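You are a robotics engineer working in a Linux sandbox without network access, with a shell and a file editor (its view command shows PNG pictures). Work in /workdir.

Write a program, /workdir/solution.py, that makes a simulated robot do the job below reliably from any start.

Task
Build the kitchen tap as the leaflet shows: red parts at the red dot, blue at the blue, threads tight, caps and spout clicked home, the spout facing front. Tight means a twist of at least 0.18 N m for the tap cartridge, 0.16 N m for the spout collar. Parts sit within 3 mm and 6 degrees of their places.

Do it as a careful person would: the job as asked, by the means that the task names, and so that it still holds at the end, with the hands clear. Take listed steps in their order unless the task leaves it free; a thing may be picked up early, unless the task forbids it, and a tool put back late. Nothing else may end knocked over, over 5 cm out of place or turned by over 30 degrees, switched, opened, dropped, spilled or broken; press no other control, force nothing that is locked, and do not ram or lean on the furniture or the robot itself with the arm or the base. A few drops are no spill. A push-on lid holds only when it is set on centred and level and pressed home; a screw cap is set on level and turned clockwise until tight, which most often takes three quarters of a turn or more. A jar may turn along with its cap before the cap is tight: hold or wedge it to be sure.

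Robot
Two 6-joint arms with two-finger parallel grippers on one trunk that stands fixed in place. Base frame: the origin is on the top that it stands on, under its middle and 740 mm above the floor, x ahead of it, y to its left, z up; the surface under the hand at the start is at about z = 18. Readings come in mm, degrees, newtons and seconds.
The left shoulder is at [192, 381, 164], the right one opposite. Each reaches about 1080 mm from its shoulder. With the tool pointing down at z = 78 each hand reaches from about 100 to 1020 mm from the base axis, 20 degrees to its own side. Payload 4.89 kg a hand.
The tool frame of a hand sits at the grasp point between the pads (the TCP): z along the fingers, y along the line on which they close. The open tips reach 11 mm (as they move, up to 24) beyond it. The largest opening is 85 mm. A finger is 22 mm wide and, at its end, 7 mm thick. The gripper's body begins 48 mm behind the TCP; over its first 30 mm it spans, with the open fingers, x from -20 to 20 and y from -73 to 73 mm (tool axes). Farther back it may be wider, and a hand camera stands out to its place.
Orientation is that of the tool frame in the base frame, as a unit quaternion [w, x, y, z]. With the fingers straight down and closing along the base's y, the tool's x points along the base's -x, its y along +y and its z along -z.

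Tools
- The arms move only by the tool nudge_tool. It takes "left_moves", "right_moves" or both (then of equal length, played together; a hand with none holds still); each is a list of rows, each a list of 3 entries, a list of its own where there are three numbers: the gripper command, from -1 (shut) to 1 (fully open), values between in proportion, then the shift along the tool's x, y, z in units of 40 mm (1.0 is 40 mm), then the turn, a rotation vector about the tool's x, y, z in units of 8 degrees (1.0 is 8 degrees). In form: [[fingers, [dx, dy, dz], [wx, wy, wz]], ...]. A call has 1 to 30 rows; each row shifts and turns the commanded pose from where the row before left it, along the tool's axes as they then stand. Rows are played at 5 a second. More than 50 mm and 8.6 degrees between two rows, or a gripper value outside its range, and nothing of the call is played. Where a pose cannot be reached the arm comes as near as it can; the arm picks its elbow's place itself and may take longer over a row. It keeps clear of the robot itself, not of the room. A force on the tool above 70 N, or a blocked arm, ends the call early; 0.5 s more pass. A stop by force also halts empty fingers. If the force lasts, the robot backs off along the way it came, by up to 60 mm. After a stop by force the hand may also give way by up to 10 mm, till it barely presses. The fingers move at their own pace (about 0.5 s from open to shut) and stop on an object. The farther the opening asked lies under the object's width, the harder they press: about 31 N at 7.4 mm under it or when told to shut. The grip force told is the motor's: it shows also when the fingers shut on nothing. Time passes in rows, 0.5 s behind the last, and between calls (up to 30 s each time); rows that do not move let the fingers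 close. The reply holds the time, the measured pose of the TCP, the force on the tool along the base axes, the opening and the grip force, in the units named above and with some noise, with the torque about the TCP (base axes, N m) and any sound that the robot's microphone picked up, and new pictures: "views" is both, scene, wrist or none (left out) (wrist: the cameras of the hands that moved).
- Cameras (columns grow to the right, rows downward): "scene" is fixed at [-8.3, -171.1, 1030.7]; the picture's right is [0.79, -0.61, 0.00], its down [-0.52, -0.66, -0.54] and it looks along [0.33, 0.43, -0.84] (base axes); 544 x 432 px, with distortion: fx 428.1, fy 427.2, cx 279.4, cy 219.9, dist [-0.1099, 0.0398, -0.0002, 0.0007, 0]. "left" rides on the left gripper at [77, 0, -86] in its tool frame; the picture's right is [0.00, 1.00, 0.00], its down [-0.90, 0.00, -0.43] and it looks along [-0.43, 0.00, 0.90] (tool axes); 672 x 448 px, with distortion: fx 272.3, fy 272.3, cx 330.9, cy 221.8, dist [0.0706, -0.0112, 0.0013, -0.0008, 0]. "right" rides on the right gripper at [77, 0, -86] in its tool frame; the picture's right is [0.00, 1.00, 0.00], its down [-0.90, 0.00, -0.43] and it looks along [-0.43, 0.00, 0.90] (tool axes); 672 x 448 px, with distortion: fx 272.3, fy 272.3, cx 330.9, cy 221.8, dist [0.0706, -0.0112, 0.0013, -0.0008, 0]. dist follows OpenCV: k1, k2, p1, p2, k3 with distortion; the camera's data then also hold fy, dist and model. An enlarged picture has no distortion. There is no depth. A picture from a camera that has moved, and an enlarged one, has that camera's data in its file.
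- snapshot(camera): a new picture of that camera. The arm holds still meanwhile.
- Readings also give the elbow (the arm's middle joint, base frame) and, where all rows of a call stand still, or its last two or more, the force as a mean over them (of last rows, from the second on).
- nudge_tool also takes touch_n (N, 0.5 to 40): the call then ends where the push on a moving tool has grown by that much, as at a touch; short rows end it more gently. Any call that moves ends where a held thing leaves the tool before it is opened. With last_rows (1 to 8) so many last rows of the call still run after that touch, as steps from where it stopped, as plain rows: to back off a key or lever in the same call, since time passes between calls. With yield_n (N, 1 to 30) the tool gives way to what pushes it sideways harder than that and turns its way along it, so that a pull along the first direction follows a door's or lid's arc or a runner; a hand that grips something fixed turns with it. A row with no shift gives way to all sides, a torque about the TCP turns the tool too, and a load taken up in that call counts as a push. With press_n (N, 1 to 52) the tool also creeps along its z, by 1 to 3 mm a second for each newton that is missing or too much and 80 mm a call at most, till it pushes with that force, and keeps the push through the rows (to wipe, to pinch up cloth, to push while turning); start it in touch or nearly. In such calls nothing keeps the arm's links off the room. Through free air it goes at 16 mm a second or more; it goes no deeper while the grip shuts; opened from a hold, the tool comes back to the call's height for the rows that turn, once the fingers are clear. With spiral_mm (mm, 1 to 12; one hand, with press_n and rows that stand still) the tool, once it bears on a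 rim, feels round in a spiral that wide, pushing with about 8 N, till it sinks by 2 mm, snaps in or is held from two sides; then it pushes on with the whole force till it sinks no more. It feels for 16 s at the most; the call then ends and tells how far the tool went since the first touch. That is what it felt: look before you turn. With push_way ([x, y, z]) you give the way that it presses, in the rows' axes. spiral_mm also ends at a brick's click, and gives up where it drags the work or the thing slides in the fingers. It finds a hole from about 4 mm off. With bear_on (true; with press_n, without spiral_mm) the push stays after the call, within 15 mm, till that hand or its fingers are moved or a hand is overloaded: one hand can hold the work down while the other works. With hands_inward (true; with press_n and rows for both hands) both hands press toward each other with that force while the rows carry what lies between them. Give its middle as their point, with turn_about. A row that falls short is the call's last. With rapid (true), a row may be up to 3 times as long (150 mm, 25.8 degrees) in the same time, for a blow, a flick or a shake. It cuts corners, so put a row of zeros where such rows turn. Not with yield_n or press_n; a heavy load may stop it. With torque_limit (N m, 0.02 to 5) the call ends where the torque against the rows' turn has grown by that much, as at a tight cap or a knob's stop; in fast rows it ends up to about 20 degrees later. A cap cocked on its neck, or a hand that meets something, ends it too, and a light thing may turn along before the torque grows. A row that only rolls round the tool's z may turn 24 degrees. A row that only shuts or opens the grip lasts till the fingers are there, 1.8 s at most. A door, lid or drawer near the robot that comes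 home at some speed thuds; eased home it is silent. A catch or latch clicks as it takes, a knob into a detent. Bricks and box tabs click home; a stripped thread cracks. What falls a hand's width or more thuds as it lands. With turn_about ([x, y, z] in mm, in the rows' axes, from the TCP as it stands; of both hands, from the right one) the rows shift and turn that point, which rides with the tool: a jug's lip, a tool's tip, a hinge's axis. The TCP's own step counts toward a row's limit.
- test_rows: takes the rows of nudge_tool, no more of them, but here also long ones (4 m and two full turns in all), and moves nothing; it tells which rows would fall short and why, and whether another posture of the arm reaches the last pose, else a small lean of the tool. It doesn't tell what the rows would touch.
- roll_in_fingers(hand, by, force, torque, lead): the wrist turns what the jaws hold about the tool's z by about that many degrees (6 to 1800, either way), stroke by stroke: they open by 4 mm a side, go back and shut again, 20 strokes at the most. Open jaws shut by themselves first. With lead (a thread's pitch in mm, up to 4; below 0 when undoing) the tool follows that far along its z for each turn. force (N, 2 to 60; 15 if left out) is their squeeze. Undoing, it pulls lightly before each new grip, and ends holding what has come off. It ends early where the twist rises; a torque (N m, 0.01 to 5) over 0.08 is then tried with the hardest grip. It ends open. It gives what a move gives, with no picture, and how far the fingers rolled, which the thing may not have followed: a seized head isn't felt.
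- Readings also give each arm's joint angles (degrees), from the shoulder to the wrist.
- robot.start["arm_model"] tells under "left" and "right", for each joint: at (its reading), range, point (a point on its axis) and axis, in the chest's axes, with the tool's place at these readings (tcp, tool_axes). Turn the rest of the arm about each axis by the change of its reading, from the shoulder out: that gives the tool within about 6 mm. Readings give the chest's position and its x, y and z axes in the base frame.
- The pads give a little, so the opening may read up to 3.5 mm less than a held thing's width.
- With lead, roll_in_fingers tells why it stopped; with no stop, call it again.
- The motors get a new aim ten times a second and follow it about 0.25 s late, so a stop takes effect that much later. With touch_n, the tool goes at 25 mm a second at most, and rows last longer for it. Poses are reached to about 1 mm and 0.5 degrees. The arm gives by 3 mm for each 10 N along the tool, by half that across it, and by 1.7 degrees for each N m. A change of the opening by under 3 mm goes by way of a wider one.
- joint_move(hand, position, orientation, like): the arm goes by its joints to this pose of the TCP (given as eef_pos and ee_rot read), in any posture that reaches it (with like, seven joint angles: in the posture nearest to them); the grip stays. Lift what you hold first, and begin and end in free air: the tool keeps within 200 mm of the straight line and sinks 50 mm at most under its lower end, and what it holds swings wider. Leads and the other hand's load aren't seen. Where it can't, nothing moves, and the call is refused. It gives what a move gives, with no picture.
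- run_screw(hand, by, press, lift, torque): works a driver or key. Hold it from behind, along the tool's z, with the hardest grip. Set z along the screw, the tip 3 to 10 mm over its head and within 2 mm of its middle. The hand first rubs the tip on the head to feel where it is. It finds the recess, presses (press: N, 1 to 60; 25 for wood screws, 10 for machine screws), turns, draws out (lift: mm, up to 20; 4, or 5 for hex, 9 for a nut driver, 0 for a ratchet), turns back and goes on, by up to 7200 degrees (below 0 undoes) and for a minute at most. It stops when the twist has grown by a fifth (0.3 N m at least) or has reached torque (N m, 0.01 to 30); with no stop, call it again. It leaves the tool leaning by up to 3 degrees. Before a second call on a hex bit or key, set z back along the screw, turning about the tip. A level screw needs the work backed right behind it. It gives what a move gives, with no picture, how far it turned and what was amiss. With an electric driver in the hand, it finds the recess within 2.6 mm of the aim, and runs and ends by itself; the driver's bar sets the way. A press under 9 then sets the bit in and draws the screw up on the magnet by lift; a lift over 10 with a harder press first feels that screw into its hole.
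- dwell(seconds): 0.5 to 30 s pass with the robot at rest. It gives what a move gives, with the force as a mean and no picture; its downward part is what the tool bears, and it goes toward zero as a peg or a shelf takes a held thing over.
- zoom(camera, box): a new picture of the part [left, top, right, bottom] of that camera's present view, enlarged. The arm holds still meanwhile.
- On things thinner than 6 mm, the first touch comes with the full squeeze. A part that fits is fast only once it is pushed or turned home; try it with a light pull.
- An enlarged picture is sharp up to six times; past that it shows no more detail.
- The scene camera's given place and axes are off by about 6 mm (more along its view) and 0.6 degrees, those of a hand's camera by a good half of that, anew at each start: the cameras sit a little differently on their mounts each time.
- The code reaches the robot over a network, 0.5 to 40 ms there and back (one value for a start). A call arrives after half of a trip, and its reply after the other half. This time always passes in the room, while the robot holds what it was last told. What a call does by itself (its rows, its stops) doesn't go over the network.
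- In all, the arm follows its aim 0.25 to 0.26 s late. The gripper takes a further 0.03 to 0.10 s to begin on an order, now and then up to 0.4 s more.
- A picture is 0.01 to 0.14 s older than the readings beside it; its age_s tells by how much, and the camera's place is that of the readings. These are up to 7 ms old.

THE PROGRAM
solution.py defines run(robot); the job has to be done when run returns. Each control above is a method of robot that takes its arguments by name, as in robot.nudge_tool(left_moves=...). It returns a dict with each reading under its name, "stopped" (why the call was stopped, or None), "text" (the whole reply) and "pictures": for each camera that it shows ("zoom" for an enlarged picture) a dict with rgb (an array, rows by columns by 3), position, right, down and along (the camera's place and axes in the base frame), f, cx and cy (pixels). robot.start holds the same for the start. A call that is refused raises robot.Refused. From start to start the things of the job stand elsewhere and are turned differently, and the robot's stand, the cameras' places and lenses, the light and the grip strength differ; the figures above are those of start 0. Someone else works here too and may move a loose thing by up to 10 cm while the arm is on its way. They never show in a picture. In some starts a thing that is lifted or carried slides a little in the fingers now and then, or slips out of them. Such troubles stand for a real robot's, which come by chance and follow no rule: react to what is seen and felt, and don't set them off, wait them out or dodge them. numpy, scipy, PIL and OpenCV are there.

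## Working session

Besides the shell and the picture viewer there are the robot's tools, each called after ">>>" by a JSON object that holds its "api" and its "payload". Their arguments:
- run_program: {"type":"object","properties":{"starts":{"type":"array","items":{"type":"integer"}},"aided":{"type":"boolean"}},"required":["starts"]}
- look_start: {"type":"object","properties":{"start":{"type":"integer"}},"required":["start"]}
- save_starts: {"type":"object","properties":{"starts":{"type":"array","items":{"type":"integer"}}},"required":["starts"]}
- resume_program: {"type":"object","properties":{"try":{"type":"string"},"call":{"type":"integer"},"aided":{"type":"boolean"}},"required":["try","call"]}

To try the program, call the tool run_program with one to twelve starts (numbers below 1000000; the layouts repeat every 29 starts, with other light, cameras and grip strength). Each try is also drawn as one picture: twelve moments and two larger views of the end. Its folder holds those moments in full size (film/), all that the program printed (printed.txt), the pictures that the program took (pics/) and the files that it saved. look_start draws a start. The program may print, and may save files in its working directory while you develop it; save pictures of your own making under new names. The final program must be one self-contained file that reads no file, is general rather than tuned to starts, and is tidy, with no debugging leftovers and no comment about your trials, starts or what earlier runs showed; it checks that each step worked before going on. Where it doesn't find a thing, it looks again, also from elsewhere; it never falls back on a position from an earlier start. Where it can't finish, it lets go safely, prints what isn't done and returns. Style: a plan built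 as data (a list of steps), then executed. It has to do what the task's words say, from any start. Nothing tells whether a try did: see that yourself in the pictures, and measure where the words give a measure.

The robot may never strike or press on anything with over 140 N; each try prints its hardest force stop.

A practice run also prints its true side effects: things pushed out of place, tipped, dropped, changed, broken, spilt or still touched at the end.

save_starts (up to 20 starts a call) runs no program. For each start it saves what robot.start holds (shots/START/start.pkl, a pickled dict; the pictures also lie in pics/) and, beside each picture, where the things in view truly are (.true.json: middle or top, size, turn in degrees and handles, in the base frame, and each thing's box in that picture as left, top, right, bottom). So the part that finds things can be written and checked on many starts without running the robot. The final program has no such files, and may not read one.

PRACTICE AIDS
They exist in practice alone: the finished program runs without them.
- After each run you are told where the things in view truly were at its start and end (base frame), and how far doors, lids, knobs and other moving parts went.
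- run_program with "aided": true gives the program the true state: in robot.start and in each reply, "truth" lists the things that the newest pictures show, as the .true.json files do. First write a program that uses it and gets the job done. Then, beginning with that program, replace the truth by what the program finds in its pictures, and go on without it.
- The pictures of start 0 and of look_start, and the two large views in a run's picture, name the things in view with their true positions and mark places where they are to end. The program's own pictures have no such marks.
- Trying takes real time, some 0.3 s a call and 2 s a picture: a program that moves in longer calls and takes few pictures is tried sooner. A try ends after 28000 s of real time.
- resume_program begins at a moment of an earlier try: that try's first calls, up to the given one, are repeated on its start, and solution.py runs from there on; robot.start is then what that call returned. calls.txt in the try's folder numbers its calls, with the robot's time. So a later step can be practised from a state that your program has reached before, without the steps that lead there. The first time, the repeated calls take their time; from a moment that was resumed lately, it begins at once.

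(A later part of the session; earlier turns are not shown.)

```bash
cd /workdir/dev; sed -n 325,415p p1_base.py; cat p3_arm.py
```

```text
              Lathe([(3.9, 42.6), (3.9, 74.1), (2.4, 75.6), (0, 75.6)], "brass")]
    return Shape(lathes, [post(10, 0, 20), post(15, 20, 22), post(13.5, 22, 33),
                          post(11.5, 33, 43), post(4, 43, 76)])


def shroud_shape():
    profile = [(16.5, 0), (19.5, 0), (19.5, 17), (18.7, 20.5), (17.1, 23.2), (13.7, 25.7),
               (10, 26.6), (5.4, 26.6), (4.5, 25.7), (4.5, 23), (16.5, 22.4), (16.5, 0)]
    return Shape([Lathe(profile, "chrome")], [post(19.5, 0, 21), post(17, 21, 26.4)])


def handle_shape():
    hub = [(4.6, 0), (10.5, 0), (10.5, 15.2), (9.8, 16), (4.7, 16), (4.6, 0)]
    spoke = [(4.5, 10.5), (4, 19), (6.1, 23), (6.1, 26), (3.5, 29), (0, 29)]
    ends = [(29, 0, 9), (0, 29, 9), (-29, 0, 9), (0, -29, 9)]
    spokes = [Lathe(spoke, "chrome", along((0, 0, 9), end), creases=False) for end in ends]
    solids = [solid for lathe in spokes
              for solid in placed(lathe.pose, [post(4.5, 10, 21), post(6, 21, 28.5)])]
    return Shape([Lathe(hub, "chrome")] + spokes, [post(10.5, 0, 16)] + solids, period=90)


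def cap_shape(colour):
    underside = [(4.15, 2.5), (4.15, 1.7), (5.9, 0), (9.8, 0), (4.15, 2.5)]
    ring = [(10.3, 0), (10.3, 2.5), (9.8, 2.5), (10.3, 0)]
    button = [(0, 2.5), (10.3, 2.5), (10.3, 11.9), (9.8, 11.9), (9.8, 15), (5.5, 16.5), (0, 17)]
    lathes = [Lathe(underside, colour), Lathe(ring, "chrome", creases=False), Lathe(button, colour)]
    return Shape(lathes, [post(10.4, 0, 15), post(6, 15, 17)])


def collar_shape():
    profile = [(17, 0), (21.4, 0), (21.4, 17.2), (20.7, 18), (11.2, 18), (9.6, 16.5), (9.6, 14.5),
               (17, 14.5), (17, 0)]
    return Shape([Lathe(profile, "chrome")], [post(21.5, 0, 18)])


ARCH_HEIGHT, ARCH_RADIUS, PLUG_LENGTH = 126.0, 60.0, 34.0


def on_arch(angle):
    """The pose on the spout's centre line this far round its bend, with z along the tube."""
    return shift(ARCH_RADIUS, 0, ARCH_HEIGHT) @ turn(y=angle) @ shift(-ARCH_RADIUS)


def stem_shape():
    """The spout's straight part. Its frame lies under the bead above the plug."""
    lathes = [Lathe([(0, -PLUG_LENGTH), (9.2, -PLUG_LENGTH), (9.2, 0)], "brass"),
              Lathe([(0, 0), (13.7, 0), (13.7, 2), (11.1, 9), (0, 9)], "chrome"),
              Lathe([(10.2, 10), (10.2, ARCH_HEIGHT)], "chrome")]
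    tube = [post(11.5, low, low + 29) for low in np.arange(10, ARCH_HEIGHT, 29)]
    return Shape(lathes, [post(9.2, -PLUG_LENGTH, 0), post(14, 0, 10), *tube])


def spout_shape():
    """The whole spout, in the frame of its stem, with x towards the outlet."""
    stem, outlet = stem_shape(), 2 * ARCH_RADIUS
    line = [origin(on_arch(angle)) for angle in range(0, 181, 15)] + [np.array([outlet, 0, 119])]
    lathes = [Lathe([(10.2, 0), (10.2, norm(b - a))], "chrome", along(a, b))
              for a, b in pairwise(line)]
    lathes += [Lathe([(0, 102.7), (12.2, 102.7), (12.2, 119), (0, 119)], "chrome", shift(outlet))]
    solids = [rod(a, b, 11.5) for a, b in pairwise(line)] + [post(13, 100, 119, outlet)]
    return Shape(stem.lathes + lathes, stem.solids + solids, period=360)


# ---------------------------------------------------------------------------------------------
# The work station, in the tap's frame: on the bench under the middle port, x to the back
# ---------------------------------------------------------------------------------------------

BOARD_TOP = 26.0
BOARD_GRID = list(product(range(-100, 101, 20), range(-200, 201, 20), [BOARD_TOP]))
PORT_OFFSET, DOT_OFFSET, DOT_RADIUS, DOT_TOP = 85.0, 41.0, 11.0, 56.0
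PORT_TOP, THREAD_TOP = 101.6, 108.0
WASHER_PEGS, WASHER_PEG_TOP = [(-115, 195), (-115, -195)], 35.0
SMALL_PEGS = [(-115, 125), (-115, -45), (-115, -125), (110, 195)]
SPOUT_HOLDER, BESIDE_BOARD = np.array([109.0, -209.0, 38.0]), (140, 420, 0)


def dot_shape(colour):
    profile = [(DOT_RADIUS, -0.1), (DOT_RADIUS, 0), (0, 0)]
    return Shape([Lathe(profile, colour)], [post(DOT_RADIUS, -0.1, 0)])


def thread_shape():
    profile = [(15.6, -0.1), (15.6, 0), (10.9, 0), (9.55, -1.7), (9.55, -3), (15.6, -0.1)]
    return Shape([Lathe(profile, "brass")], [post(15.6, -3, 0)])


LANDMARKS = [(dot_shape("red"), (-DOT_OFFSET, PORT_OFFSET, DOT_TOP)),
             (dot_shape("blue"), (-DOT_OFFSET, -PORT_OFFSET, DOT_TOP)),
             (thread_shape(), (0, 0, THREAD_TOP))]

BENCH = [box((-2000, 2000), (-2000, 2000), (-100, 0))]


# ---------------------------------------------------------------------------------------------
# The arms' geometry
# ---------------------------------------------------------------------------------------------

FULL_OPENING, PAD_HALF, PAD_LENGTH = 85.0, 11.0, 38.0
ROOM, TRAVEL_HEIGHT = 12.0, 150.0  # the gap to keep while travelling, and the least height
OWN_ROOM = 17.0  # the gap that the robot keeps between its hand and its arm
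RISES = (0, 25, 50, 80, 120, 170, 230, 300)
IN_THE_OPEN = shift(400, 220, 380) @ DOWN
CAMERA_POLE = [post(40, 0, 1000)]


def tip_reach(opening):
    """How far the finger tips reach beyond the TCP; they swing forward as they close."""
    return np.sqrt(57.5 ** 2 - (opening / 2 - 5.7) ** 2) - 33.0


def finger_solids(opening):
    """Boxes in the tool frame that cover what the fingers hide from the camera."""
    half, tip = opening / 2, tip_reach(opening)
    pieces = [(PAD_HALF, 0, 7, tip - 10, tip), (PAD_HALF, 0, 14, tip - PAD_LENGTH, tip - 7),
              (20, -2, 36, -70, tip - 36)]
    return [box((-x, x), (side * (half + inner), side * (half + outer)), zs)
            for x, inner, outer, *zs in pieces for side in (-1, 1)]


@cache
def hand_balls(opening):
    """Balls in the tool frame that cover the fingers closely and the rest with some margin."""
    half, tip = opening / 2, tip_reach(opening)
    section = [(0, 0), (3.5, 0), (7, 0), (0, 5), (11.5, 7), (0, 11), (13.5, 12), (0, 18),
               (13.5, 19), (0, 26), (13.5, 27), (0, 34), (14, 35)]
    balls = [(84, 0, -102, 32), (55, 0, -118, 22)]
    balls += [(0, 0, z, 46) for z in (-118, -145, -175, -205)]
    balls += [(*point, 10) for point in (36, -86) @ half_planes(36, 14)]
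    for side in (-1, 1):
        balls += [(x, side * (half + out), tip - back, 0)
                  for out, back in section for x in np.linspace(-PAD_HALF, PAD_HALF, 5)]
        knuckle, crank = np.array([half + 25, tip - 51]), np.array([60, 1.8 * tip - 108])
        links = [(half + 8, tip - 46), knuckle, (knuckle + crank) / 2, crank,
                 (half / 2 + 10, tip / 2 - 62), (0, -74), (22, -78), (36, -90)]
        balls += [(x, side * y, z, 11.5) for y, z in links for x in (-10, 10)]
        balls += [(side * 14, y, -92, 22) for y in (-16, 16)]
    return np.array(balls, float)


def steps_between(start, goal, stride=13.0):
    change = inverse(start) @ goal
    return max(norm(origin(change)) / stride, norm(turn_vector(change)) / 2.6)


def straight(start, goal, stride=13.0):
    """Evenly spaced poses on the straight way to the goal."""
    change, count = inverse(start) @ goal, int(np.ceil(steps_between(start, goal, stride) - 1e-6))
    return [start @ shift(*origin(change) * share) @ turn(*turn_vector(change) * share)
            for share in np.linspace(0, 1, count + 1)[1:]]


class Arm:
    """Kinematics of one arm, in the elbow-up posture."""

    def __init__(self, name, start):
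        model = start["arm_model"][name]
        points = np.array(model["point"] + [model["tcp"]]) + start["chest position"]
        across = unit(points[1] - points[0])
        flat = points - np.outer((points - points[0]) @ across, across)
        self.name, self.base, self.side = name, points[0], np.sign(model["axis"][0][2])
        self.upper, self.fore = norm(flat[3] - flat[1]), norm(flat[4] - flat[3])
        self.offset = (points[5] - points[0]) @ across
        self.link = abs((points[7] - points[5]) @ model["axis"][5])
        self.hand = np.sqrt(norm(points[7] - points[5]) ** 2 - self.link ** 2)
        self.foot = [post(78, 0, 25, *self.base[:2]), post(64, 0, self.base[2] + 70, *self.base[:2])]
        self.limits = np.delete(model["range"], 2, axis=0) + [3, -3]

    def plane(self, swing):
        """The directions along the arm's plane and across it, towards the wrist's side."""
        cos, sin = np.cos(swing), np.sin(swing)
        return np.array([cos, sin, 0]), self.side * np.array([-sin, cos, 0])

    def joints_for(self, tool):
        """The joint angles that give this pose of the tool, or None."""
        x, y, z = tool[:3, :3].T
        wrist = origin(tool) - self.hand * z - self.base
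        if norm(wrist[:2]) < self.offset + 5:
            return None
        swing = np.radians(heading(wrist)) - self.side * np.arcsin(self.offset / norm(wrist[:2]))
        ahead, across = self.plane(swing)
        lean = np.arctan2(z @ ahead, z[2]) % (2 * np.pi) - np.pi / 2
        link = np.sin(lean) * ahead + np.cos(lean) * UP
        out, high = (wrist - self.link * link) @ np.array([ahead, UP]).T
        upper, fore = self.upper, self.fore
        cos = (out ** 2 + high ** 2 - upper ** 2 - fore ** 2) / (2 * upper * fore)
        if not -1 < cos < 0.97 or abs(z @ across) > 0.9:
            return None
        elbow = np.arccos(cos)
        shoulder = np.arctan2(out, high) - np.arctan2(fore * np.sin(elbow), upper + fore * cos)
        joints = np.degrees([self.side * swing, shoulder, elbow,
                             shoulder + elbow + np.pi / 2 - lean, np.arccos(z @ across),
                             self.side * np.arctan2(y @ link, -x @ link)])
        joints[0] = wrapped(joints[0])
        return joints if np.all(joints == joints.clip(*self.limits.T)) else None

    def links(self, joints):
        """The tool's pose, the places of elbow and wrist joints, and the shoulder's axis."""
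        q = np.radians(joints)
        ahead, across = self.plane(self.side * q[0])
        lean = q[1] + q[2] + np.pi / 2 - q[3]
        upper, fore, link, down = (np.sin(a) * ahead + np.cos(a) * UP
                                   for a in (q[1], q[1] + q[2], lean, lean + np.pi / 2))
        places = self.base + np.cumsum([self.upper * upper, self.fore * fore, self.offset * across,
                                        self.link * link], axis=0)
        z = np.sin(q[4]) * down + np.cos(q[4]) * across
        flange = pose_of(places[3] + self.hand * z, np.column_stack([-link, np.cross(link, z), z]))
        return flange @ turn(z=self.side * joints[5]), places, across

    def trunk(self, joints):
        """Solids for the arm's foot, shoulder and upper arm."""
        _, (elbow, *_), across = self.links(joints)
        side = self.offset * across
        return [*self.foot, rod(self.base, self.base + 1.55 * side, 66),
                rod(self.base + side, elbow + side, 56)]

    def gap(self, tool, load, obstacles, own_room=OWN_ROOM):
        """How clear the arm and its load (balls in the tool frame) are; -inf if out of reach."""
        joints = self.joints_for(tool)
        if joints is None:
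            return -np.inf
        load = carry_balls(tool, load)
        load_gap = obstacles.gap(load)
        if load_gap < -5:
            return load_gap
        _, places, across = self.links(joints)
        own_gap = Obstacles(self.trunk(joints)).gap(np.vstack([load, [*places[2], 82]])) - own_room
        side = self.offset * across
        limbs = [(self.base, self.base + 1.15 * side, 75), (self.base + side, places[0] + side, 60),
                 *zip(places, places[1:], (44, 60, 60))]
        balls = np.vstack([as_balls(np.linspace(a, b, 9), radius) for a, b, radius in limbs])
        return min(load_gap, own_gap, obstacles.gap(balls))

    def swing(self, start, goal):
        """Closely spaced poses along the way on which all joints turn evenly."""
        ends = self.joints_for(start), self.joints_for(goal)
        if ends[0] is None or ends[1] is None:
            return straight(start, goal)
        rough = [self.links(joints)[0] for joints in np.linspace(*ends, 9)]
        count = int(np.ceil(8.3 * max(map(steps_between, rough, rough[1:]))))
        return [self.links(joints)[0] for joints in np.linspace(*ends, count + 1)[1:]]

    def raised(self, tool, height, slant=0):
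        """The pose lifted to this height, on a line that may slant away from the arm's foot."""
        outwards = unit((origin(tool) - self.base) * [1, 1, 0])
        return shift(*(UP + slant * outwards) * max(0, height - tool[2, 3])) @ tool

    def routes(self, start, goal, load, obstacles, least_room):
        """The ways to the goal that keep clear, from the lowest, with one pose for each row."""
        def gap(pose):
            return self.gap(pose, load, obstacles, own_room=OWN_ROOM - room)

        room = min(ROOM, self.gap(goal, load, obstacles) - 1)
        if room < least_room:
            return
        room_at_start = min(room, gap(start) - 1.5)
        far = norm((origin(goal) - origin(start))[:2]) > 40
        top = max(start[2, 3], goal[2, 3], far * TRAVEL_HEIGHT)
        for via, slant, rise in product(([], [IN_THE_OPEN]), (0, 0.3), RISES):
            first, last = (self.raised(end, top + rise, slant) for end in (start, goal))
            over = [pose for ends in pairwise([first, *via, last]) for pose in self.swing(*ends)]
            legs = [straight(start, first), over, straight(last, goal)]
            if all(gap(pose) >= needed
                   for leg, needed in zip(legs, (room_at_start, room, room)) for pose in leg):
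                yield [pose for leg in legs for pose in leg[::-3][::-1] + leg[-1:]] + [goal] * 2


# ---------------------------------------------------------------------------------------------
# Moving, gripping and looking with one hand
# ---------------------------------------------------------------------------------------------

MOST_ROWS, ROW_SHIFT, ROW_TURN = 30, 40.0, 8.0
CAMERA_DOWN = pose_of(axes=np.array([[0.0, 1, 0], [1, 0, 0], [0, 0, -1]]))


class Hand(Arm):
    """An arm of the robot, with its gripper and its camera."""

    def __init__(self, name, robot):
        super().__init__(name, robot.start)
        self.robot, self.reading = robot, robot.start
        self.lens = robot.start["pictures"][name]
        axes = np.column_stack([self.lens[axis] for axis in ("right", "down", "along")])
        camera = pose_of(self.lens["position"], Rotation.from_matrix(axes).as_matrix())
        self.mount, self.cast = inverse(self.pose) @ camera, 0
        self.aim, self.opening = self.pose, FULL_OPENING
        self.clicked = False

    def read(self, quantity):
        return np.array(self.reading[f"{self.name}_{quantity}"])

    @property
    def pose(self):
        axes = Rotation.from_quat(np.roll(self.read("ee_rot"), -1)).as_matrix()
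        return pose_of(self.read("eef_pos"), axes)

    @property
    def width(self):
        return float(self.read("width"))

    @property
    def gripping(self):
        return self.read("grip_force") > 2.5 and self.width > 2

    @property
    def joints(self):
        return np.delete(self.read("joint angles"), 2)

    def ask(self, tool, **arguments):
        try:
            return getattr(self.robot, tool)(**arguments)
        except self.robot.Refused as refusal:
            raise Trouble(f"the robot refused: {refusal}") from refusal

    def act(self, tool, **arguments):
        """Runs one of the robot's moving tools, and tells why it stopped early, if it did."""
        self.reading = self.ask(tool, **arguments)
        self.clicked |= bool(re.search("heard:.*(snap|click)", self.reading["text"]))
        return self.reading["stopped"]

    def moves(self, poses):
        steps = [inverse(before) @ after for before, after in zip([self.aim] + poses, poses)]
        fingers = float(np.clip(2 * self.opening / FULL_OPENING - 1, -1, 1))
        rows = np.round([[origin(s) / ROW_SHIFT, turn_vector(s) / ROW_TURN] for s in steps], 6)
        return {f"{self.name}_moves": [[fingers, *row] for row in rows.tolist()]}

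    def reaches(self, poses):
        """Whether the robot finds the way through these poses within its reach."""
        stride = int(np.ceil(len(poses) / MOST_ROWS))
        reply = self.ask("test_rows", **self.moves(poses[::-stride][::-1]))
        return "fall short" not in reply["text"]

    def travel(self, goal):
        """A measure of how far the joints have to turn for the tool to get to the goal."""
        joints = self.joints_for(goal)
        return np.inf if joints is None else abs(joints - self.joints) @ [2, 1, 1, 1, 1, 0.3]

    def follow(self, poses, **options):
        """Goes through the poses, one in each row."""
        for first in range(0, len(poses), MOST_ROWS):
            batch = poses[first:first + MOST_ROWS]
            stopped = self.act("nudge_tool", **self.moves(batch), **options)
            self.aim = batch[-1]
            if stopped or steps_between(self.pose, self.aim) > 1:
                self.aim = self.pose
                raise Trouble(stopped or "the arm did not get there")

    def slide(self, goal, touch):
        """Moves slowly in a straight line, unless something pushes back with touch newtons."""
        self.follow(straight(self.aim, goal, stride=6) + [goal], touch_n=touch)

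    def settle(self, goal):
        """Makes a short move as exactly as the arm can."""
        quaternion = np.roll(Rotation.from_matrix(goal[:3, :3]).as_quat(), 1).tolist()
        try:
            stopped = self.act("joint_move", hand=self.name, position=origin(goal).tolist(),
                               orientation=quaternion, like=self.read("joint angles").tolist())
        except Trouble:  # rows may bring the hand closer to the arm than a joint move may
            stopped = self.follow([goal])
        self.act("dwell", seconds=0.5)
        self.aim = self.pose if stopped else goal
        if stopped:
            raise Trouble(stopped)

    def set_opening(self, opening):
        self.opening = opening
        self.follow([self.aim])

    def creep(self, way, force, rows=6, **options):
        """Goes along the way while the rows last or until it bears, and tells how far it went."""
        before = origin(self.pose)
        self.act("nudge_tool", **self.moves([self.aim] * rows), press_n=force,
                 push_way=(way @ self.pose[:3, :3]).tolist(), **options)
        self.aim = self.pose
        return (origin(self.pose) - before) @ way

    def press(self, force, distance=0.0):
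        """Goes down, by about the distance, until the tool bears with this force."""
        while distance > -10 and self.gripping:
            gone = self.creep(-UP, force, rows=int(np.clip(5 + distance / 2, 6, MOST_ROWS)))
            if gone < 0.4:
                break
            distance -= gone

    def roll(self, pitch, torque):
        """Turns what the fingers hold clockwise for a while, and tells whether it became tight."""
        stopped = self.act("roll_in_fingers", hand=self.name, by=1800, lead=pitch, torque=torque)
        self.aim, self.opening = self.pose, self.width
        return "rose to the torque" in (stopped or "")

    def aimed_at(self, target, distance, pitch, yaw):
        """The pose of the tool that points the camera at the target; pitch 0 is straight down."""
        camera = shift(*target) @ turn(z=yaw) @ turn(y=-pitch) @ shift(z=distance) @ CAMERA_DOWN
        return camera @ inverse(self.mount)

    def eye_at(self, tool):
        return origin(tool @ self.mount)

    def frame_for(self, points):
        """The box of the camera's present view that takes in these points."""
        local = carry(inverse(self.pose @ self.mount), points)
        rays = local[:, :2] / np.maximum(local[:, 2:], 1)
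        spread = np.minimum((rays ** 2).sum(1, keepdims=True), 2.5)
        rays *= 1 + self.lens["dist"][0] * spread + self.lens["dist"][1] * spread ** 2
        pixels = rays * self.lens["f"] + [self.lens["cx"], self.lens["cy"]]
        whole = np.array(self.lens["rgb"].shape[1::-1])
        size = whole * np.clip((np.ptp(pixels, axis=0) / whole).max(), 1 / 6, 1)
        corner = np.clip((pixels.min(0) + pixels.max(0) - size) / 2, 0, whole - size)
        return [int(edge) for edge in (*corner, *(corner + size))]

    def look(self, points):
        picture = self.ask("zoom", camera=self.name, box=self.frame_for(points))["pictures"]["zoom"]
        own = placed(self.pose, finger_solids(self.width)) + self.trunk(self.joints)
        return View(picture, self.cast, self.pose, self.mount, own)
```

```bash
cd /workdir/dev; cat p4_parts.py
```

```text
# ---------------------------------------------------------------------------------------------
# The parts, and what is known of the work station
# ---------------------------------------------------------------------------------------------

Thread = namedtuple("Thread", "pitch torque")


def tilted(tilts, step=30, rolls=(0,)):
    """Turns that tilt z by these angles towards all sides, about a step apart."""
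    return [turn(z=yaw) @ turn(y=tilt) @ turn(z=roll) for tilt in tilts for roll in rolls
            for yaw in np.linspace(0, 360, 2 + int(359 / step * np.sin(np.radians(tilt))))[:-1]]


UPRIGHT, TOPPLED = tilted([0]), tilted([40, 140, 180], 45) + tilted([90], 20)


@dataclass(frozen=True, eq=False)
class Band:
    """A stretch of a part, between two heights, on which the pads may close."""
    width: float
    low: float
    high: float
    tips: float = None  # how low the finger tips may be; without it the band is not for fitting
    yaws: tuple = (0,)  # how the hand may be turned about the part, apart from its symmetry
    lean: float = 100  # how far it may lean from the part's axis
    x: float = 0  # the band's distance from the part's axis
    squeeze: float = 8  # how much narrower than the band the fingers are asked to close
    bite: float = 4  # how far from the pads' edges the band should be
    graze: float = 0  # how much closer than usual the tips may come to what is under the part


@dataclass(frozen=True, eq=False)
class Kind:
    """A kind of part. Its heights on the tap: just clear of it, pushed on, and fully home."""
    name: str
    shape: Shape
    bands: list
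    entry: float
    seat: float
    home: float
    rests: list  # how it usually lies
    odd_rests: list  # how else it may lie after a fall
    aside: tuple = (0, 90, 180)  # the tilts with which it may be laid aside
    yaw: float = 0  # how it is turned on the tap
    ledge: float = PORT_TOP  # the height at which the finger tips would meet the tap
    push: float = 6
    thread: Thread = None
    sure: float = 0.66  # how well it has to match from close by
    least_tilt: float = 3  # a smaller tilt cannot be told from none

    @property
    def turns(self):
        """Turns about its axis that leave the part unchanged."""
        return range(0, 360, self.shape.period or 15)


def cartridge_kind(colour):
    bands = [Band(23, 35, 42, tips=34), Band(8, 52, 62, tips=44.5), Band(30, 20, 22, lean=180)]
    return Kind(f"{colour} cartridge", cartridge_shape(colour), bands, entry=103, seat=90.4,
                home=82.7, rests=tilted([0, 77, 100], 12), odd_rests=tilted([30, 55, 125]),
                aside=(0, 77, 100), thread=Thread(pitch=2, torque=0.26), sure=0.55)


def cap_kind(colour):
    bands = [Band(20.5, 5, 12, tips=3.5), Band(20.5, 3, 12, lean=180)]
    return Kind(f"{colour} cap", cap_shape(colour), bands, entry=159, seat=146.3, home=146.3,
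                rests=UPRIGHT, odd_rests=TOPPLED, ledge=144, push=14)


WASHER = Kind("washer", washer_shape(),
              [Band(31.6, 0.5, 2.5, tips=-2.5, squeeze=5),
               Band(31.6, 0.5, 0.5, tips=-0.7, lean=30, squeeze=3.5, bite=1, graze=2.5)],
              entry=104.1, seat=100, home=100, rests=UPRIGHT,
              odd_rests=tilted([35, 65]) + tilted([90], 14), aside=(0,), push=3, least_tilt=10)
SHROUD = Kind("shroud", shroud_shape(), [Band(39, 8, 17, tips=6.5), Band(39, 4, 14, lean=180)],
              entry=159, seat=104, home=104, rests=UPRIGHT, odd_rests=TOPPLED)
HANDLE = Kind("handle", handle_shape(),
              [Band(58, 6, 12, tips=3.5), Band(33, 6, 12, tips=3.5, yaws=(45,), lean=10),
               Band(58, 8, 10, lean=180)],
              entry=159, seat=129.5, home=129.5, rests=tilted([0], rolls=range(0, 90, 10)),
              odd_rests=tilted([35, 70], 45, rolls=(0, 45)), aside=(0, 70, 180), yaw=45)
COLLAR = Kind("collar", collar_shape(), [Band(41.5, 9, 17, tips=7.5), Band(41.5, 4, 14, lean=180)],
              entry=108, seat=100.3, home=94.3, rests=UPRIGHT, odd_rests=TOPPLED,
              thread=Thread(pitch=1.5, torque=0.24))
SPOUT = Kind("spout", spout_shape(),
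             [Band(21, 181, 185, tips=171, x=41),  # over its centre of mass
              *(Band(21, low, low + 20, tips=low - 1, yaws=(90, 270)) for low in (100, 70)),
              *(Band(21, low, low + 20, yaws=(90, 270), lean=180) for low in (90, 60, 30))],
             entry=146, seat=112, home=112, rests=[], odd_rests=[], yaw=180, push=16, sure=0.46)
STEM = stem_shape()
CARTRIDGE = {colour: cartridge_kind(colour) for colour in ("red", "blue")}
CAP = {colour: cap_kind(colour) for colour in ("red", "blue")}
PORTS = {"red": PORT_OFFSET, "blue": -PORT_OFFSET, "middle": 0.0}

# A kind comes before those that could be mistaken for a piece of it.
SEARCH_ORDER = [*CARTRIDGE.values(), COLLAR, HANDLE, WASHER, SHROUD, *CAP.values()]


@dataclass(eq=False)
class Part:
    kind: Kind
    pose: np.ndarray

    @property
    def middle(self):
        return carry(self.pose, self.kind.shape.middle)

    @property
    def hull(self):
        return carry(self.pose, self.kind.shape.hull)

    @property
    def bottom(self):
        return self.hull[:, 2].min()

    @property
    def solids(self):
        return placed(self.pose, self.kind.shape.solids)

    def surroundings(self, margin):
        return around(self.middle, self.kind.shape.radius + margin)


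def resting(kind, pose, floor):
    """The pose set down on the floor, if there is one; a slight tilt is taken for none."""
    shape, axis = kind.shape, pose[:3, 2]
    if kind is WASHER and axis[2] < 0:  # it is the same from both sides
        axis = -axis
    tilt = angle_between(axis, UP)
    if tilt < kind.least_tilt:
        axes = turn(z=heading(pose[:3, 0]) if shape.period else 0)
    else:
        axes = pose if shape.period else turn(z=heading(axis)) @ turn(y=tilt)
    pose = shape.centred(carry(pose, shape.middle), axes)
    return pose if floor is None else shape.set_down(pose, floor)


# Where a part is to be put: the poses that will do, the length of the way down to them, the height
# at which the finger tips would be stopped, and the port, if it is on the tap.
Target = namedtuple("Target", "seats rise ledge port", defaults=(0, BOARD_TOP, None))
ASIDE = Target(seats=[])


class Station:
    """Where the tap stands, which parts lie loose, and which are on the tap."""

    def __init__(self, tap, robot_solids):
        self.tap, self.robot_solids, self.loose, self.built = tap, robot_solids, [], {}

    def on_port(self, port, height):
        return self.tap @ shift(0, PORTS[port], height)

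    def target(self, kind, port):
        seats = [self.on_port(port, kind.seat) @ turn(z=kind.yaw + yaw) for yaw in kind.turns]
        return Target(seats, kind.entry - kind.seat, kind.ledge, port)

    def in_holder(self, yaw):
        """The pose of the spout that stands in its holder, where it leans towards its outlet."""
        return shift(*carry(self.tap, SPOUT_HOLDER)) @ turn(z=yaw) @ turn(y=2.3)

    def loose_of(self, kind):
        return [part for part in self.loose if part.kind is kind]

    def askew(self, kind, port):
        """The loose parts of this kind that lie on the port without sitting right."""
        return [part for part in self.loose_of(kind) if part.bottom > DOT_TOP
                and norm((part.middle - origin(self.on_port(port, 0)))[:2]) < kind.shape.radius]

    def forget(self, *kinds):
        self.loose = [part for part in self.loose if part.kind not in kinds]

    def solids(self, without=None, fixtures=FIXTURES):
        parts = [part for part in [*self.loose, *self.built.values()] if part is not without]
        return sum((part.solids for part in parts), placed(self.tap, fixtures)) + self.robot_solids

    def takes_in(self, places):
        """Which of these places are in the area where loose parts are looked for."""
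        x, y, _ = carry(inverse(self.tap), places).T
        return (abs(y) < 480) & (x > -400) & (x < 300)

    def may_rest(self, places, floor):
        """At which of these places the middle of a part could be that lies on this floor."""
        over_floor = places * [1, 1, 0] + (floor + 2) * UP
        borne = abs(Obstacles(placed(self.tap, SUPPORTS)).distances(over_floor).min(0) - 2) < 1.5
        free = Obstacles(self.solids(fixtures=UPRIGHTS)).distances(places).min(0) > 4
        return borne & free & self.takes_in(places)

    def free_spots(self, count):
        """The places on the board that have the most room round them."""
        places = carry(self.tap, BOARD_GRID)
        things = Obstacles(self.solids(fixtures=UPRIGHTS + BLOCK + PEGS))
        room = things.distances(places + 20 * UP).min(0)
        for _ in range(count):
            spot = places[np.argmax(room)]
            room = np.minimum(room, norm(places - spot, axis=1) / 3)
            yield spot

    def asides(self, part):
        """Targets at which the part could be laid aside."""
        kind = part.kind
        if kind is SPOUT:
            yield Target([self.in_holder(yaw) for yaw in range(-120, -30, 20)], PLUG_LENGTH)
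            for axes in tilted([90], 45, rolls=(90, 270)):
                pose = kind.shape.centred(carry(self.tap, BESIDE_BOARD), axes)
                yield Target([kind.shape.set_down(pose, 0)], ledge=0)
            return
        for tilt, spot, yaw in product(kind.aside, self.free_spots(3), range(180, 540, 60)):
            if abs(tilt - tilt_of(part.pose)) < 115 and (tilt or yaw == 180):
                pose = kind.shape.centred(spot, turn(z=yaw) @ turn(y=tilt))
                yield Target([kind.shape.set_down(pose @ turn(z=roll), BOARD_TOP)
                              for roll in kind.turns])


# ---------------------------------------------------------------------------------------------
# Planning how to take a part and how to set it down
# ---------------------------------------------------------------------------------------------

HOVER = 80.0  # how far the hand stands back from a part to look at it
LEAST_GAP, GOOD_GAP = 1.2, 6.0
GRASP_PLAY, LEAST_PLAY, RELEASE_PLAY = 13.0, 7.0, 9.0  # how much wider than a part the fingers open

Hold = namedtuple("Hold", "cost band tool")
Grasp = namedtuple("Grasp", "cost band tool opening target")
Placing = namedtuple("Placing", "cost tool")


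def cheapest(*choices):
    return min(choices, key=lambda choice: choice.cost)


def tip_poses(band, lean):
    """Where the middle of the finger tips could be, in the part's frame, with the hand leaning."""
    leaning, side = turn(y=lean) @ DOWN, -1 if lean < 0 else 1
    if band.tips is None:
        return [shift(z=(band.low + band.high) / 2) @ leaning @ shift(x, 0, depth)
                for x in (0, -4, 4, -7, 7) for depth in (3.5, 7)]
    return [shift(side * overhang, 0, band.tips) @ leaning @ shift(side * PAD_HALF)
            for overhang in (11, 9, 7, 5, 3, 1, -0.5, -2, -3.5, -5, -7)]


def holds(band, leans):
    """Poses of the tool in the part's frame in which the pads cover the band well."""
    line = np.linspace((0, 0, band.low), (0, 0, band.high), 7)
    for tips in chain(*(tip_poses(band, lean) for lean in leans if abs(lean) <= band.lean)):
        x, _, z = carry(inverse(tips), line).T
        cover = np.clip(np.minimum(PAD_HALF - abs(x), -z) / band.bite, 0, 1).mean()
        if cover > 0.6:
            cost = 20 * (1 - cover) + 1.5 * max(0, 7 + z.mean()) + abs(x.mean()) / 2
            tool = shift(band.x) @ tips @ shift(z=-tip_reach(band.width))
            for yaw in band.yaws:
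                yield Hold(cost + 130 / band.width + 6 * band.graze, band, turn(z=yaw) @ tool)


def lean_cost(tool):
    lean = np.degrees(np.arccos(np.clip(-tool[2, 2], -1, 1)))
    return lean / 10 + (lean / 15) ** 2


class Planner:
    """Weighs poses of the hand among the solids round it; barred poses have been found wanting."""

    def __init__(self, hand, obstacles, barred):
        self.hand, self.obstacles, self.barred = hand, obstacles, barred

    def strain(self, tool):
        """A cost that favours an upright hand, an unturned wrist and the hand's present turn."""
        joints = self.hand.joints_for(tool)
        if joints is None or any(alike(tool, pose, 15) for pose in self.barred):
            return np.inf
        return lean_cost(tool) + abs(joints[5]) / 60 + 2 * (not alike(tool, self.hand.aim, 200))

    def crowding(self, stations):
        """A cost that grows as the hand, in these (pose, opening), comes closer to things."""
        least = GOOD_GAP
        for tool, opening in stations:
            least = min(least, self.hand.gap(tool, hand_balls(opening), self.obstacles))
            if least < LEAST_GAP:
                return np.inf
        return (GOOD_GAP - least) ** 2 / 2 + GOOD_GAP - least

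    def placing(self, target, held, width):
        """The best pose of the tool that brings the held part down on the target."""
        tips = list(product((-PAD_HALF, PAD_HALF), (-width / 2, width / 2), [tip_reach(width)]))
        tools = [shift(z=max(0, target.ledge - carry(tool, tips)[:, 2].min())) @ tool
                 for tool in (seat @ inverse(held) for seat in target.seats)]
        best = Placing(np.inf, None)
        for strain, tool in sorted(zip(map(self.strain, tools), tools), key=lambda pair: pair[0]):
            if strain + 1 < best.cost:
                way = [shift(z=up) @ tool for up in np.linspace(3, target.rise + HOVER, 4)]
                way.append(way[0] @ shift(z=-PAD_LENGTH))
                crowding = self.crowding((pose, round(width + RELEASE_PLAY)) for pose in way)
                best = cheapest(best, Placing(strain + crowding, tool))
        return best

    def taking(self, tool, band, opening, itself):
        """The crowding in coming in to this pose of the tool, closing on the band and lifting."""
        raised = shift(z=band.graze) @ tool
        lift = [(shift(z=up) @ raised, band.width) for up in (0, 30, 60)]
        approach = [(raised @ shift(z=-back), opening) for back in (0, 12, 25, 50, HOVER)]
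        if itself.gap(carry_balls(tool, hand_balls(opening))) < 0.3:
            return np.inf
        return self.crowding(lift[:1] + approach + lift[1:])

    def grasps(self, part, bands, targets):
        """For each target that allows it, the best way to take the part by one of the bands."""
        leans = {side * lean for lean in (5, 15, *range(0, 180, 10), round(tilt_of(part.pose)))
                 for side in (-1, 1)}
        poses = [(hold, part.pose @ turn(z=yaw) @ hold.tool)
                 for band in bands for hold in holds(band, leans) for yaw in part.kind.turns]
        rated = [(hold.cost + self.strain(tool), hold, tool)
                 for hold, tool in poses if tool[2, 2] < -0.4]
        options = sorted(((cost + GRASP_PLAY - play, hold, tool, hold.band.width + play)
                          for cost, hold, tool in rated for play in (GRASP_PLAY, LEAST_PLAY)),
                         key=lambda option: option[0])
        itself, takings = Obstacles(part.solids), {}
        for target in targets:
            placings, best = {}, Grasp(np.inf, None, None, None, target)
            for k, (least_cost, hold, tool, opening) in enumerate(options):
                to_come = placings.get(id(hold)) or lean_cost(target.seats[0] @ hold.tool)
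                if least_cost + to_come + 1 >= best.cost:
                    continue
                if k not in takings:
                    takings[k] = least_cost + self.taking(tool, hold.band, opening, itself)
                if takings[k] < best.cost:
                    if id(hold) not in placings:
                        placing = self.placing(target, inverse(hold.tool), hold.band.width)
                        placings[id(hold)] = placing.cost
                    cost = takings[k] + placings[id(hold)]
                    best = cheapest(best, Grasp(cost, hold.band, tool, opening, target))
            if best.band:
                yield best
```

```bash
cd /workdir/dev; sed -n 1,330p p5_task.py
```

```text
# ---------------------------------------------------------------------------------------------
# Getting about and finding things
# ---------------------------------------------------------------------------------------------

PARKING = {"left": shift(-260, 720, 420) @ turn(z=140) @ DOWN, "right": shift(300, -680, 420) @ DOWN}
LOOKOUTS = [(380, 320), (420, 0), (380, 640), (620, 320), (420, -250)]

# Viewpoints are given by distance, pitch and yaw.
OVERVIEW = (480, 10, 0)
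CALIBRATION_VIEWS = [(240, 0, 0), (260, 30, 75), (250, 45, 35), (250, 45, -35), (260, 30, -75)]
SURVEY_VIEWS = [(545, 12, 0), (500, 20, 55), (500, 20, -55)]
WIDE_VIEWS = [(420, 25, 80), (420, 25, -80)]

FAINT, LIKELY, CLEAR = 0.25, 0.36, 0.66  # grades of a match
SLACK, SLACK_ANGLE = 2.3, 3.5  # how far a fitted part may seem to be from its place


class Scout:
    """Moves the working hand about and keeps track of where things are."""

    def __init__(self, robot, wanted):
        self.hand, self.idle_hand = Hand("right", robot), Hand("left", robot)
        self.wanted = wanted  # (kind, port) for each part of the tap
        self.station = None
        self.held = None  # the part in the fingers, with its pose in the tool frame
        self.upset = set()  # the kinds of which a part may have toppled

    def obstacles(self, without=None):
        """What the working arm has to keep clear of."""
        robot = CAMERA_POLE + swollen(self.idle_hand.trunk(self.idle_hand.joints), OWN_ROOM)
        return Obstacles(robot + (self.station.solids(without) if self.station else BENCH))

    def way_to(self, goal, onward=(), least_room=0.1):
        """A clear way to the goal from which the onward poses are in reach, or None."""
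        hand, load = self.hand, [hand_balls(round(self.hand.width))]
        load.append(as_balls(self.held.hull) if self.held else hand_balls(round(hand.opening)))
        ways = hand.routes(hand.aim, goal, np.vstack(load), self.obstacles(), least_room)
        return next((way for way in islice(ways, 0, 5, 2) if hand.reaches([*way, *onward])), None)

    def go_to_look(self, stands):
        """Goes, with open fingers, to the first of these poses that there is a way to."""
        self.hand.opening = FULL_OPENING
        for stand in stands:
            way = self.way_to(stand, least_room=ROOM / 2)
            if way:
                return self.hand.follow(way)
        raise OutOfSight("the camera cannot be brought to see the place")

    def face(self, target, distance, pitch, yaw):
        """Points the camera at the target, from this side or from the nearest that is open."""
        detours = product((1, 1.25), (0, -12, 12, -24), (0, 30, -30, 60, -60, 100, -100))
        self.go_to_look(self.hand.aimed_at(target, farther * distance, pitch + tip, yaw + swivel)
                        for farther, tip, swivel in detours)

    def look_round(self, part, margin):
        """Two slanting views of a part, from sides that are open and take little travel."""
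        hand, views = self.hand, []
        blockers = Obstacles(self.station.solids(without=part))
        stands = [hand.aimed_at(part.middle, 190 + part.kind.shape.radius, pitch, yaw)
                  for pitch in (45, 30) for yaw in range(0, 360, 20)]

        def bearing(stand):
            return hand.eye_at(stand) - part.middle

        def cost(stand):
            hidden = blockers.hide(part.hull[::3], hand.eye_at(stand)).mean()
            apart = angle_between(bearing(stand), bearing(hand.aim)) if views else 0
            return (hand.travel(stand) + 500 * hidden - 8 * angle_between(bearing(stand), UP)
                    - 50 * min(apart, 50))

        for _ in range(2):
            self.go_to_look(sorted(stands, key=cost))
            views.append(hand.look(part.surroundings(margin)))
            note("  from", heading(bearing(hand.aim)), angle_between(bearing(hand.aim), UP), hand.joints)
        return views

    def use_hand(self, name="left"):
        """Goes on with this hand, after parking the other one."""
        if self.hand.name != name:
            self.go_to_look([PARKING[self.hand.name]])
            self.hand, self.idle_hand = self.idle_hand, self.hand

    def find_tap(self):
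        for x, y in LOOKOUTS:
            self.face((x, y, BOARD_TOP), 580, 10, 0)
            view = self.hand.look(list(product((x - 230, x + 140), (y - 380, y + 380), [DOT_TOP])))
            matches = ranked(spot_tap(view))
            if matches:
                tap = matches[0].pose
                self.station = Station(tap, CAMERA_POLE + self.hand.foot + self.idle_hand.foot)
                self.hand.cast = view.cast(carry(tap, BOARD_GRID), "board")
                return
        raise Trouble("the tap's body is not in sight")

    def look_at_holder(self):
        """Looks whether the spout stands in its holder, and how it is turned."""
        station = self.station
        above = carry(station.tap, SPOUT_HOLDER + 100 * UP)
        self.face(above, 420, 15, -30)
        view = self.hand.look(around(above, 140))
        guesses = [Match(view.likeness(SPOUT.shape, pose[None])[0], pose)
                   for pose in map(station.in_holder, range(0, 360, 6))]
        match = ranked(fit([view], SPOUT.shape, guess.pose, (4, 4, 1, 0.5, 0.5, 4), station.solids())
                       for guess in ranked(guesses)[:3])[0]
        note("spout", match.score, heading(match.pose[:3, 0]))
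        if match.score > LIKELY:
            station.loose.append(Part(SPOUT, station.in_holder(heading(match.pose[:3, 0]))))

    def calibrate(self):
        """Finds out exactly how the camera sits on the hand and where the tap is."""
        hand, station = self.hand, self.station
        tap, given_mount, sightings = station.tap, hand.mount, []
        marked = [*product((-65, -15), (-112, 112), [DOT_TOP]), (25, 0, THREAD_TOP)]
        for viewpoint in [OVERVIEW, *CALIBRATION_VIEWS]:
            self.face(carry(tap, (-30, 0, DOT_TOP)), *viewpoint)
            view = hand.look(carry(tap, marked))
            for shape, place in LANDMARKS:
                pose, blockers = tap @ shift(*place), placed(tap, DECK + SIDE_PORTS)
                match = fit([view], shape, pose, (3, 3, 5, 0, 0, 0), blockers,
                            frame=along(origin(pose), view.eye), rounds=16)
                if match.score > CLEAR:
                    seen = carry(inverse(view.camera), origin(match.pose))
                    sightings.append((view.tool, place, seen[:2] / seen[2]))
            if sightings:
                hand.mount, tap, misses = solve_mount(sightings, given_mount, station.tap)
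        if len(sightings) < 9 or np.median(misses) > 0.4:
            raise Trouble("the camera could not be calibrated on the tap")
        station.tap = tap
        note("calibrated", len(sightings), np.median(misses), misses.max(), origin(station.tap), heading(station.tap[:3, 0]))

    def survey(self, viewpoint):
        """Looks over the work station for the parts that are not on the tap, and gives the views."""
        station, views = self.station, []
        missing = Counter(kind for kind, port in self.wanted if (kind, port) not in station.built)
        if missing[SPOUT] and not station.loose_of(SPOUT):
            self.look_at_holder()
        for side in (-1, 1):
            self.face(carry(station.tap, (30, side * 190, BOARD_TOP)), *viewpoint)
            for xs in ((-120, 170), (-360, -70)):
                corners = list(product(xs, (-40 * side, 420 * side), [BOARD_TOP]))
                views.append(self.hand.look(carry(station.tap, corners)))
        station.forget(*SEARCH_ORDER)
        for kind in filter(missing.get, SEARCH_ORDER):
            count = missing[kind]
            for match in search(views, kind.shape, kind.rests, USUAL_FLOORS, station, count + 3):
                part = Part(kind, match.pose)
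                if (len(station.loose_of(kind)) < count and match.score > LIKELY
                        and all(norm(part.middle - other.middle) > 14 for other in station.loose)):
                    station.loose.append(part)
                    note("  seen", kind.name, match.score, part.middle, tilt_of(part.pose))
        return views

    def measure(self, part, views):
        """Corrects the pose of a loose part, and tells whether the views really show it."""
        kind, station = part.kind, self.station
        blockers, holder = station.solids(without=part), carry(station.tap, SPOUT_HOLDER)
        if kind is SPOUT and norm(origin(part.pose) - holder) < 8:
            match = fit(views, kind.shape, part.pose, (2, 2, 1, 0.5, 0.5, 3), blockers)
            pose = station.in_holder(heading(origin(match.pose @ on_arch(150)) - holder))
        else:
            floor = next((floor for floor in FLOORS if abs(floor - part.bottom) < 2), None)
            spread = kind.shape.spread * [1, 1, 0.6 if floor is None else 0.12, 1, 1, 0.6]
            match = fit(views, kind.shape, part.pose, spread, blockers, floor)
            pose = resting(kind, match.pose, floor)
        note("measure", kind.name, match.score, carry(match.pose, kind.shape.middle), tilt_of(match.pose), match.floor)
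        if match.score > kind.sure:
            part.pose = pose
        return match.score > kind.sure

    def study(self, part):
        """Close views that show the part, whose pose is corrected."""
        kind, shape = part.kind, part.kind.shape
        self.face(part.middle, 210 + shape.radius, 0, 0)
        views = [self.hand.look(part.surroundings(15))]
        if kind not in self.upset and self.measure(part, views):
            return views
        views += self.look_round(part, 25)
        turns = tilted(range(0, 181, 18), 18, {HANDLE: (0, 30, 60), SPOUT: ()}.get(kind, (0,)))
        guesses = [part.pose, *(shape.centred(part.middle, axes) for axes in turns)]
        blockers = self.station.solids(without=part)
        part.pose = fit_any(views, shape, guesses, (4, 4, 5), blockers).pose
        either_way = [shape.centred(part.middle, part.pose @ turn(y=flip)) for flip in (0, 180)]
        matches = ranked(fit(views, shape, pose, shape.spread / 2, blockers) for pose in either_way)
        part.pose = matches[0].pose
        note("study", kind.name, matches[0].score, matches[1].score, part.middle, tilt_of(part.pose))
        if not self.measure(part, views):
            raise OutOfSight("it is not there")
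        return views

    def trace_spout(self, view, place):
        """The best match for the spout, if the patch of brass seen at this place is its plug."""
        shape, blockers = SPOUT.shape, self.station.solids(fixtures=SUPPORTS)
        views = [view]
        for viewpoint in WIDE_VIEWS:
            self.face(place, *viewpoint)
            views.append(self.hand.look(around(place, 1.5 * shape.radius)))
        plug, taken = shift(*crossing(views, "brass", place)), Obstacles(blockers)

        def best(piece, poses, scatter):
            free = [pose for pose in poses if taken.gap(as_balls(carry(pose, piece.hull))) > -12]
            if not free:
                raise OutOfSight("there is no room for the spout")
            return fit_any(views, piece, free, scatter, blockers)

        turns = tilted(range(26, 147, 8), 6)
        stem = best(STEM, [plug @ axes @ shift(z=PLUG_LENGTH / 2) for axes in turns], 3)
        note("stem", origin(plug), stem.score, origin(stem.pose), stem.pose[:3, 2])
        return best(shape, [stem.pose @ turn(z=roll) for roll in range(0, 360, 4)], 1)

    def suspects(self, kind, views):
        """Matches for a part of this kind that lies in an unusual way or place."""
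        if kind is SPOUT:
            for view in views:
                for place in filter(self.station.takes_in, spots(view, "brass", BOARD_TOP)):
                    with suppress(OutOfSight):
                        yield self.trace_spout(view, place)
        else:
            rests = kind.rests + kind.odd_rests
            yield from search(views, kind.shape, rests, FLOORS, self.station, 16)[:6]

    def candidates(self, kind, near):
        """Loose parts that may be of this kind: those known, then those that surveys turn up."""
        station = self.station
        for viewpoint in [None, *SURVEY_VIEWS]:
            views = self.survey(viewpoint) if viewpoint else []
            yield from sorted(station.loose_of(kind), key=lambda part: norm(part.middle - near))
            for match in self.suspects(kind, views):
                note("  suspect", kind.name, match.score, carry(match.pose, kind.shape.middle), tilt_of(match.pose))
                if match.score > FAINT:
                    station.loose.append(Part(kind, match.pose))
                    yield station.loose[-1]

    def find(self, kind, near):
        """A loose part of this kind, and the close views that show it."""
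        searched = []
        for part in self.candidates(kind, near):
            if all(norm(part.middle - place) > 10 for place in searched):
                searched.append(part.middle)
                with suppress(OutOfSight):
                    return part, self.study(part)
            self.station.loose.remove(part)
        raise Trouble(f"no {kind.name} is to be seen")

    def examine(self, kind, port):
        """The part of this kind on the port, or None. It counts as built if it sits straight."""
        station, shape = self.station, kind.shape
        home = station.on_port(port, kind.home) @ turn(z=kind.yaw)
        for part in station.askew(kind, port):
            station.loose.remove(part)
        expected = station.built.setdefault((kind, port), Part(kind, home))
        views = self.look_round(expected, 10 + (kind.entry - kind.home) / 2)
        del station.built[kind, port]
        guesses = [home @ shift(z=rise) @ turn(z=yaw) for yaw in range(0, shape.period or 1, 15)
                   for rise in np.arange(0, kind.entry - kind.home + 4, 8)]
        match = fit_any(views, shape, guesses, (1.5, 1.5, 3), station.solids())
        part, change = Part(kind, match.pose), inverse(home) @ match.pose
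        note("examine", kind.name, match.score, origin(change), turn_vector(change))
        if match.score < kind.sure:
            return None
        off = max(norm(origin(change)[:2]), part.pose[2, 3] - kind.seat)
        if off < SLACK and tilt_of(change) < SLACK_ANGLE:
            station.built[kind, port] = part
        else:
            station.loose.append(part)
        return part


# ---------------------------------------------------------------------------------------------
# Building
# ---------------------------------------------------------------------------------------------

LIGHT_PUSH = 3.0
LEAST_REACH = 230.0  # nearer than this to its own foot, an arm is in its own way
CLEAR_HEIGHT = 260.0  # above it the open fingers are not round any small part


@dataclass(eq=False)
class Load(Part):
    """A part in the fingers, with its pose in the tool frame."""
    target: Target


class Builder(Scout):
    """Takes the parts and fits them on the tap."""

    def __init__(self, robot, wanted):
        super().__init__(robot, wanted)
        self.barred = []  # poses of the tool that were out of reach or did not work

    def start_afresh(self):
        self.barred, self.hand.clicked = [], False

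    def planner(self, without=None):
        return Planner(self.hand, self.obstacles(without), self.barred)

    def carried(self):
        return Part(self.held.kind, self.hand.pose @ self.held.pose)

    def go_before(self, tool, stand):
        """Goes to the stand, if there is a way there and on to the pose of the tool."""
        way = self.way_to(stand, onward=[tool])
        if way:
            self.hand.follow(way)
        else:
            note("barred")
            self.barred.append(tool)
        return bool(way)

    def come_in(self, tool, way_in):
        """Feels its way in to the pose of the tool, from the given side."""
        self.barred.append(tool)
        self.hand.settle(shift(*(10 - HOVER) * way_in) @ tool)
        self.hand.slide(shift(*-4 * way_in) @ tool, touch=8)
        self.barred.pop()

    def grip(self, tool, band):
        hand = self.hand
        hand.settle(tool)
        hand.set_opening(band.width - band.squeeze)
        note("closed", hand.width, band.width, origin(inverse(hand.pose) @ tool), hand.read("ft_force"), hand.read("grip_force"))
        if not hand.gripping or abs(hand.width - band.width) > 3:
            self.barred.append(tool)
            raise Trouble("the fingers did not close on it")

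    def plan_taking(self, part, target):
        """A grasp for the target, else for a spot where the part can be taken better, or None."""
        kind, planner = part.kind, self.planner(without=part)
        fitting = [band for band in kind.bands if band.tips is not None]
```

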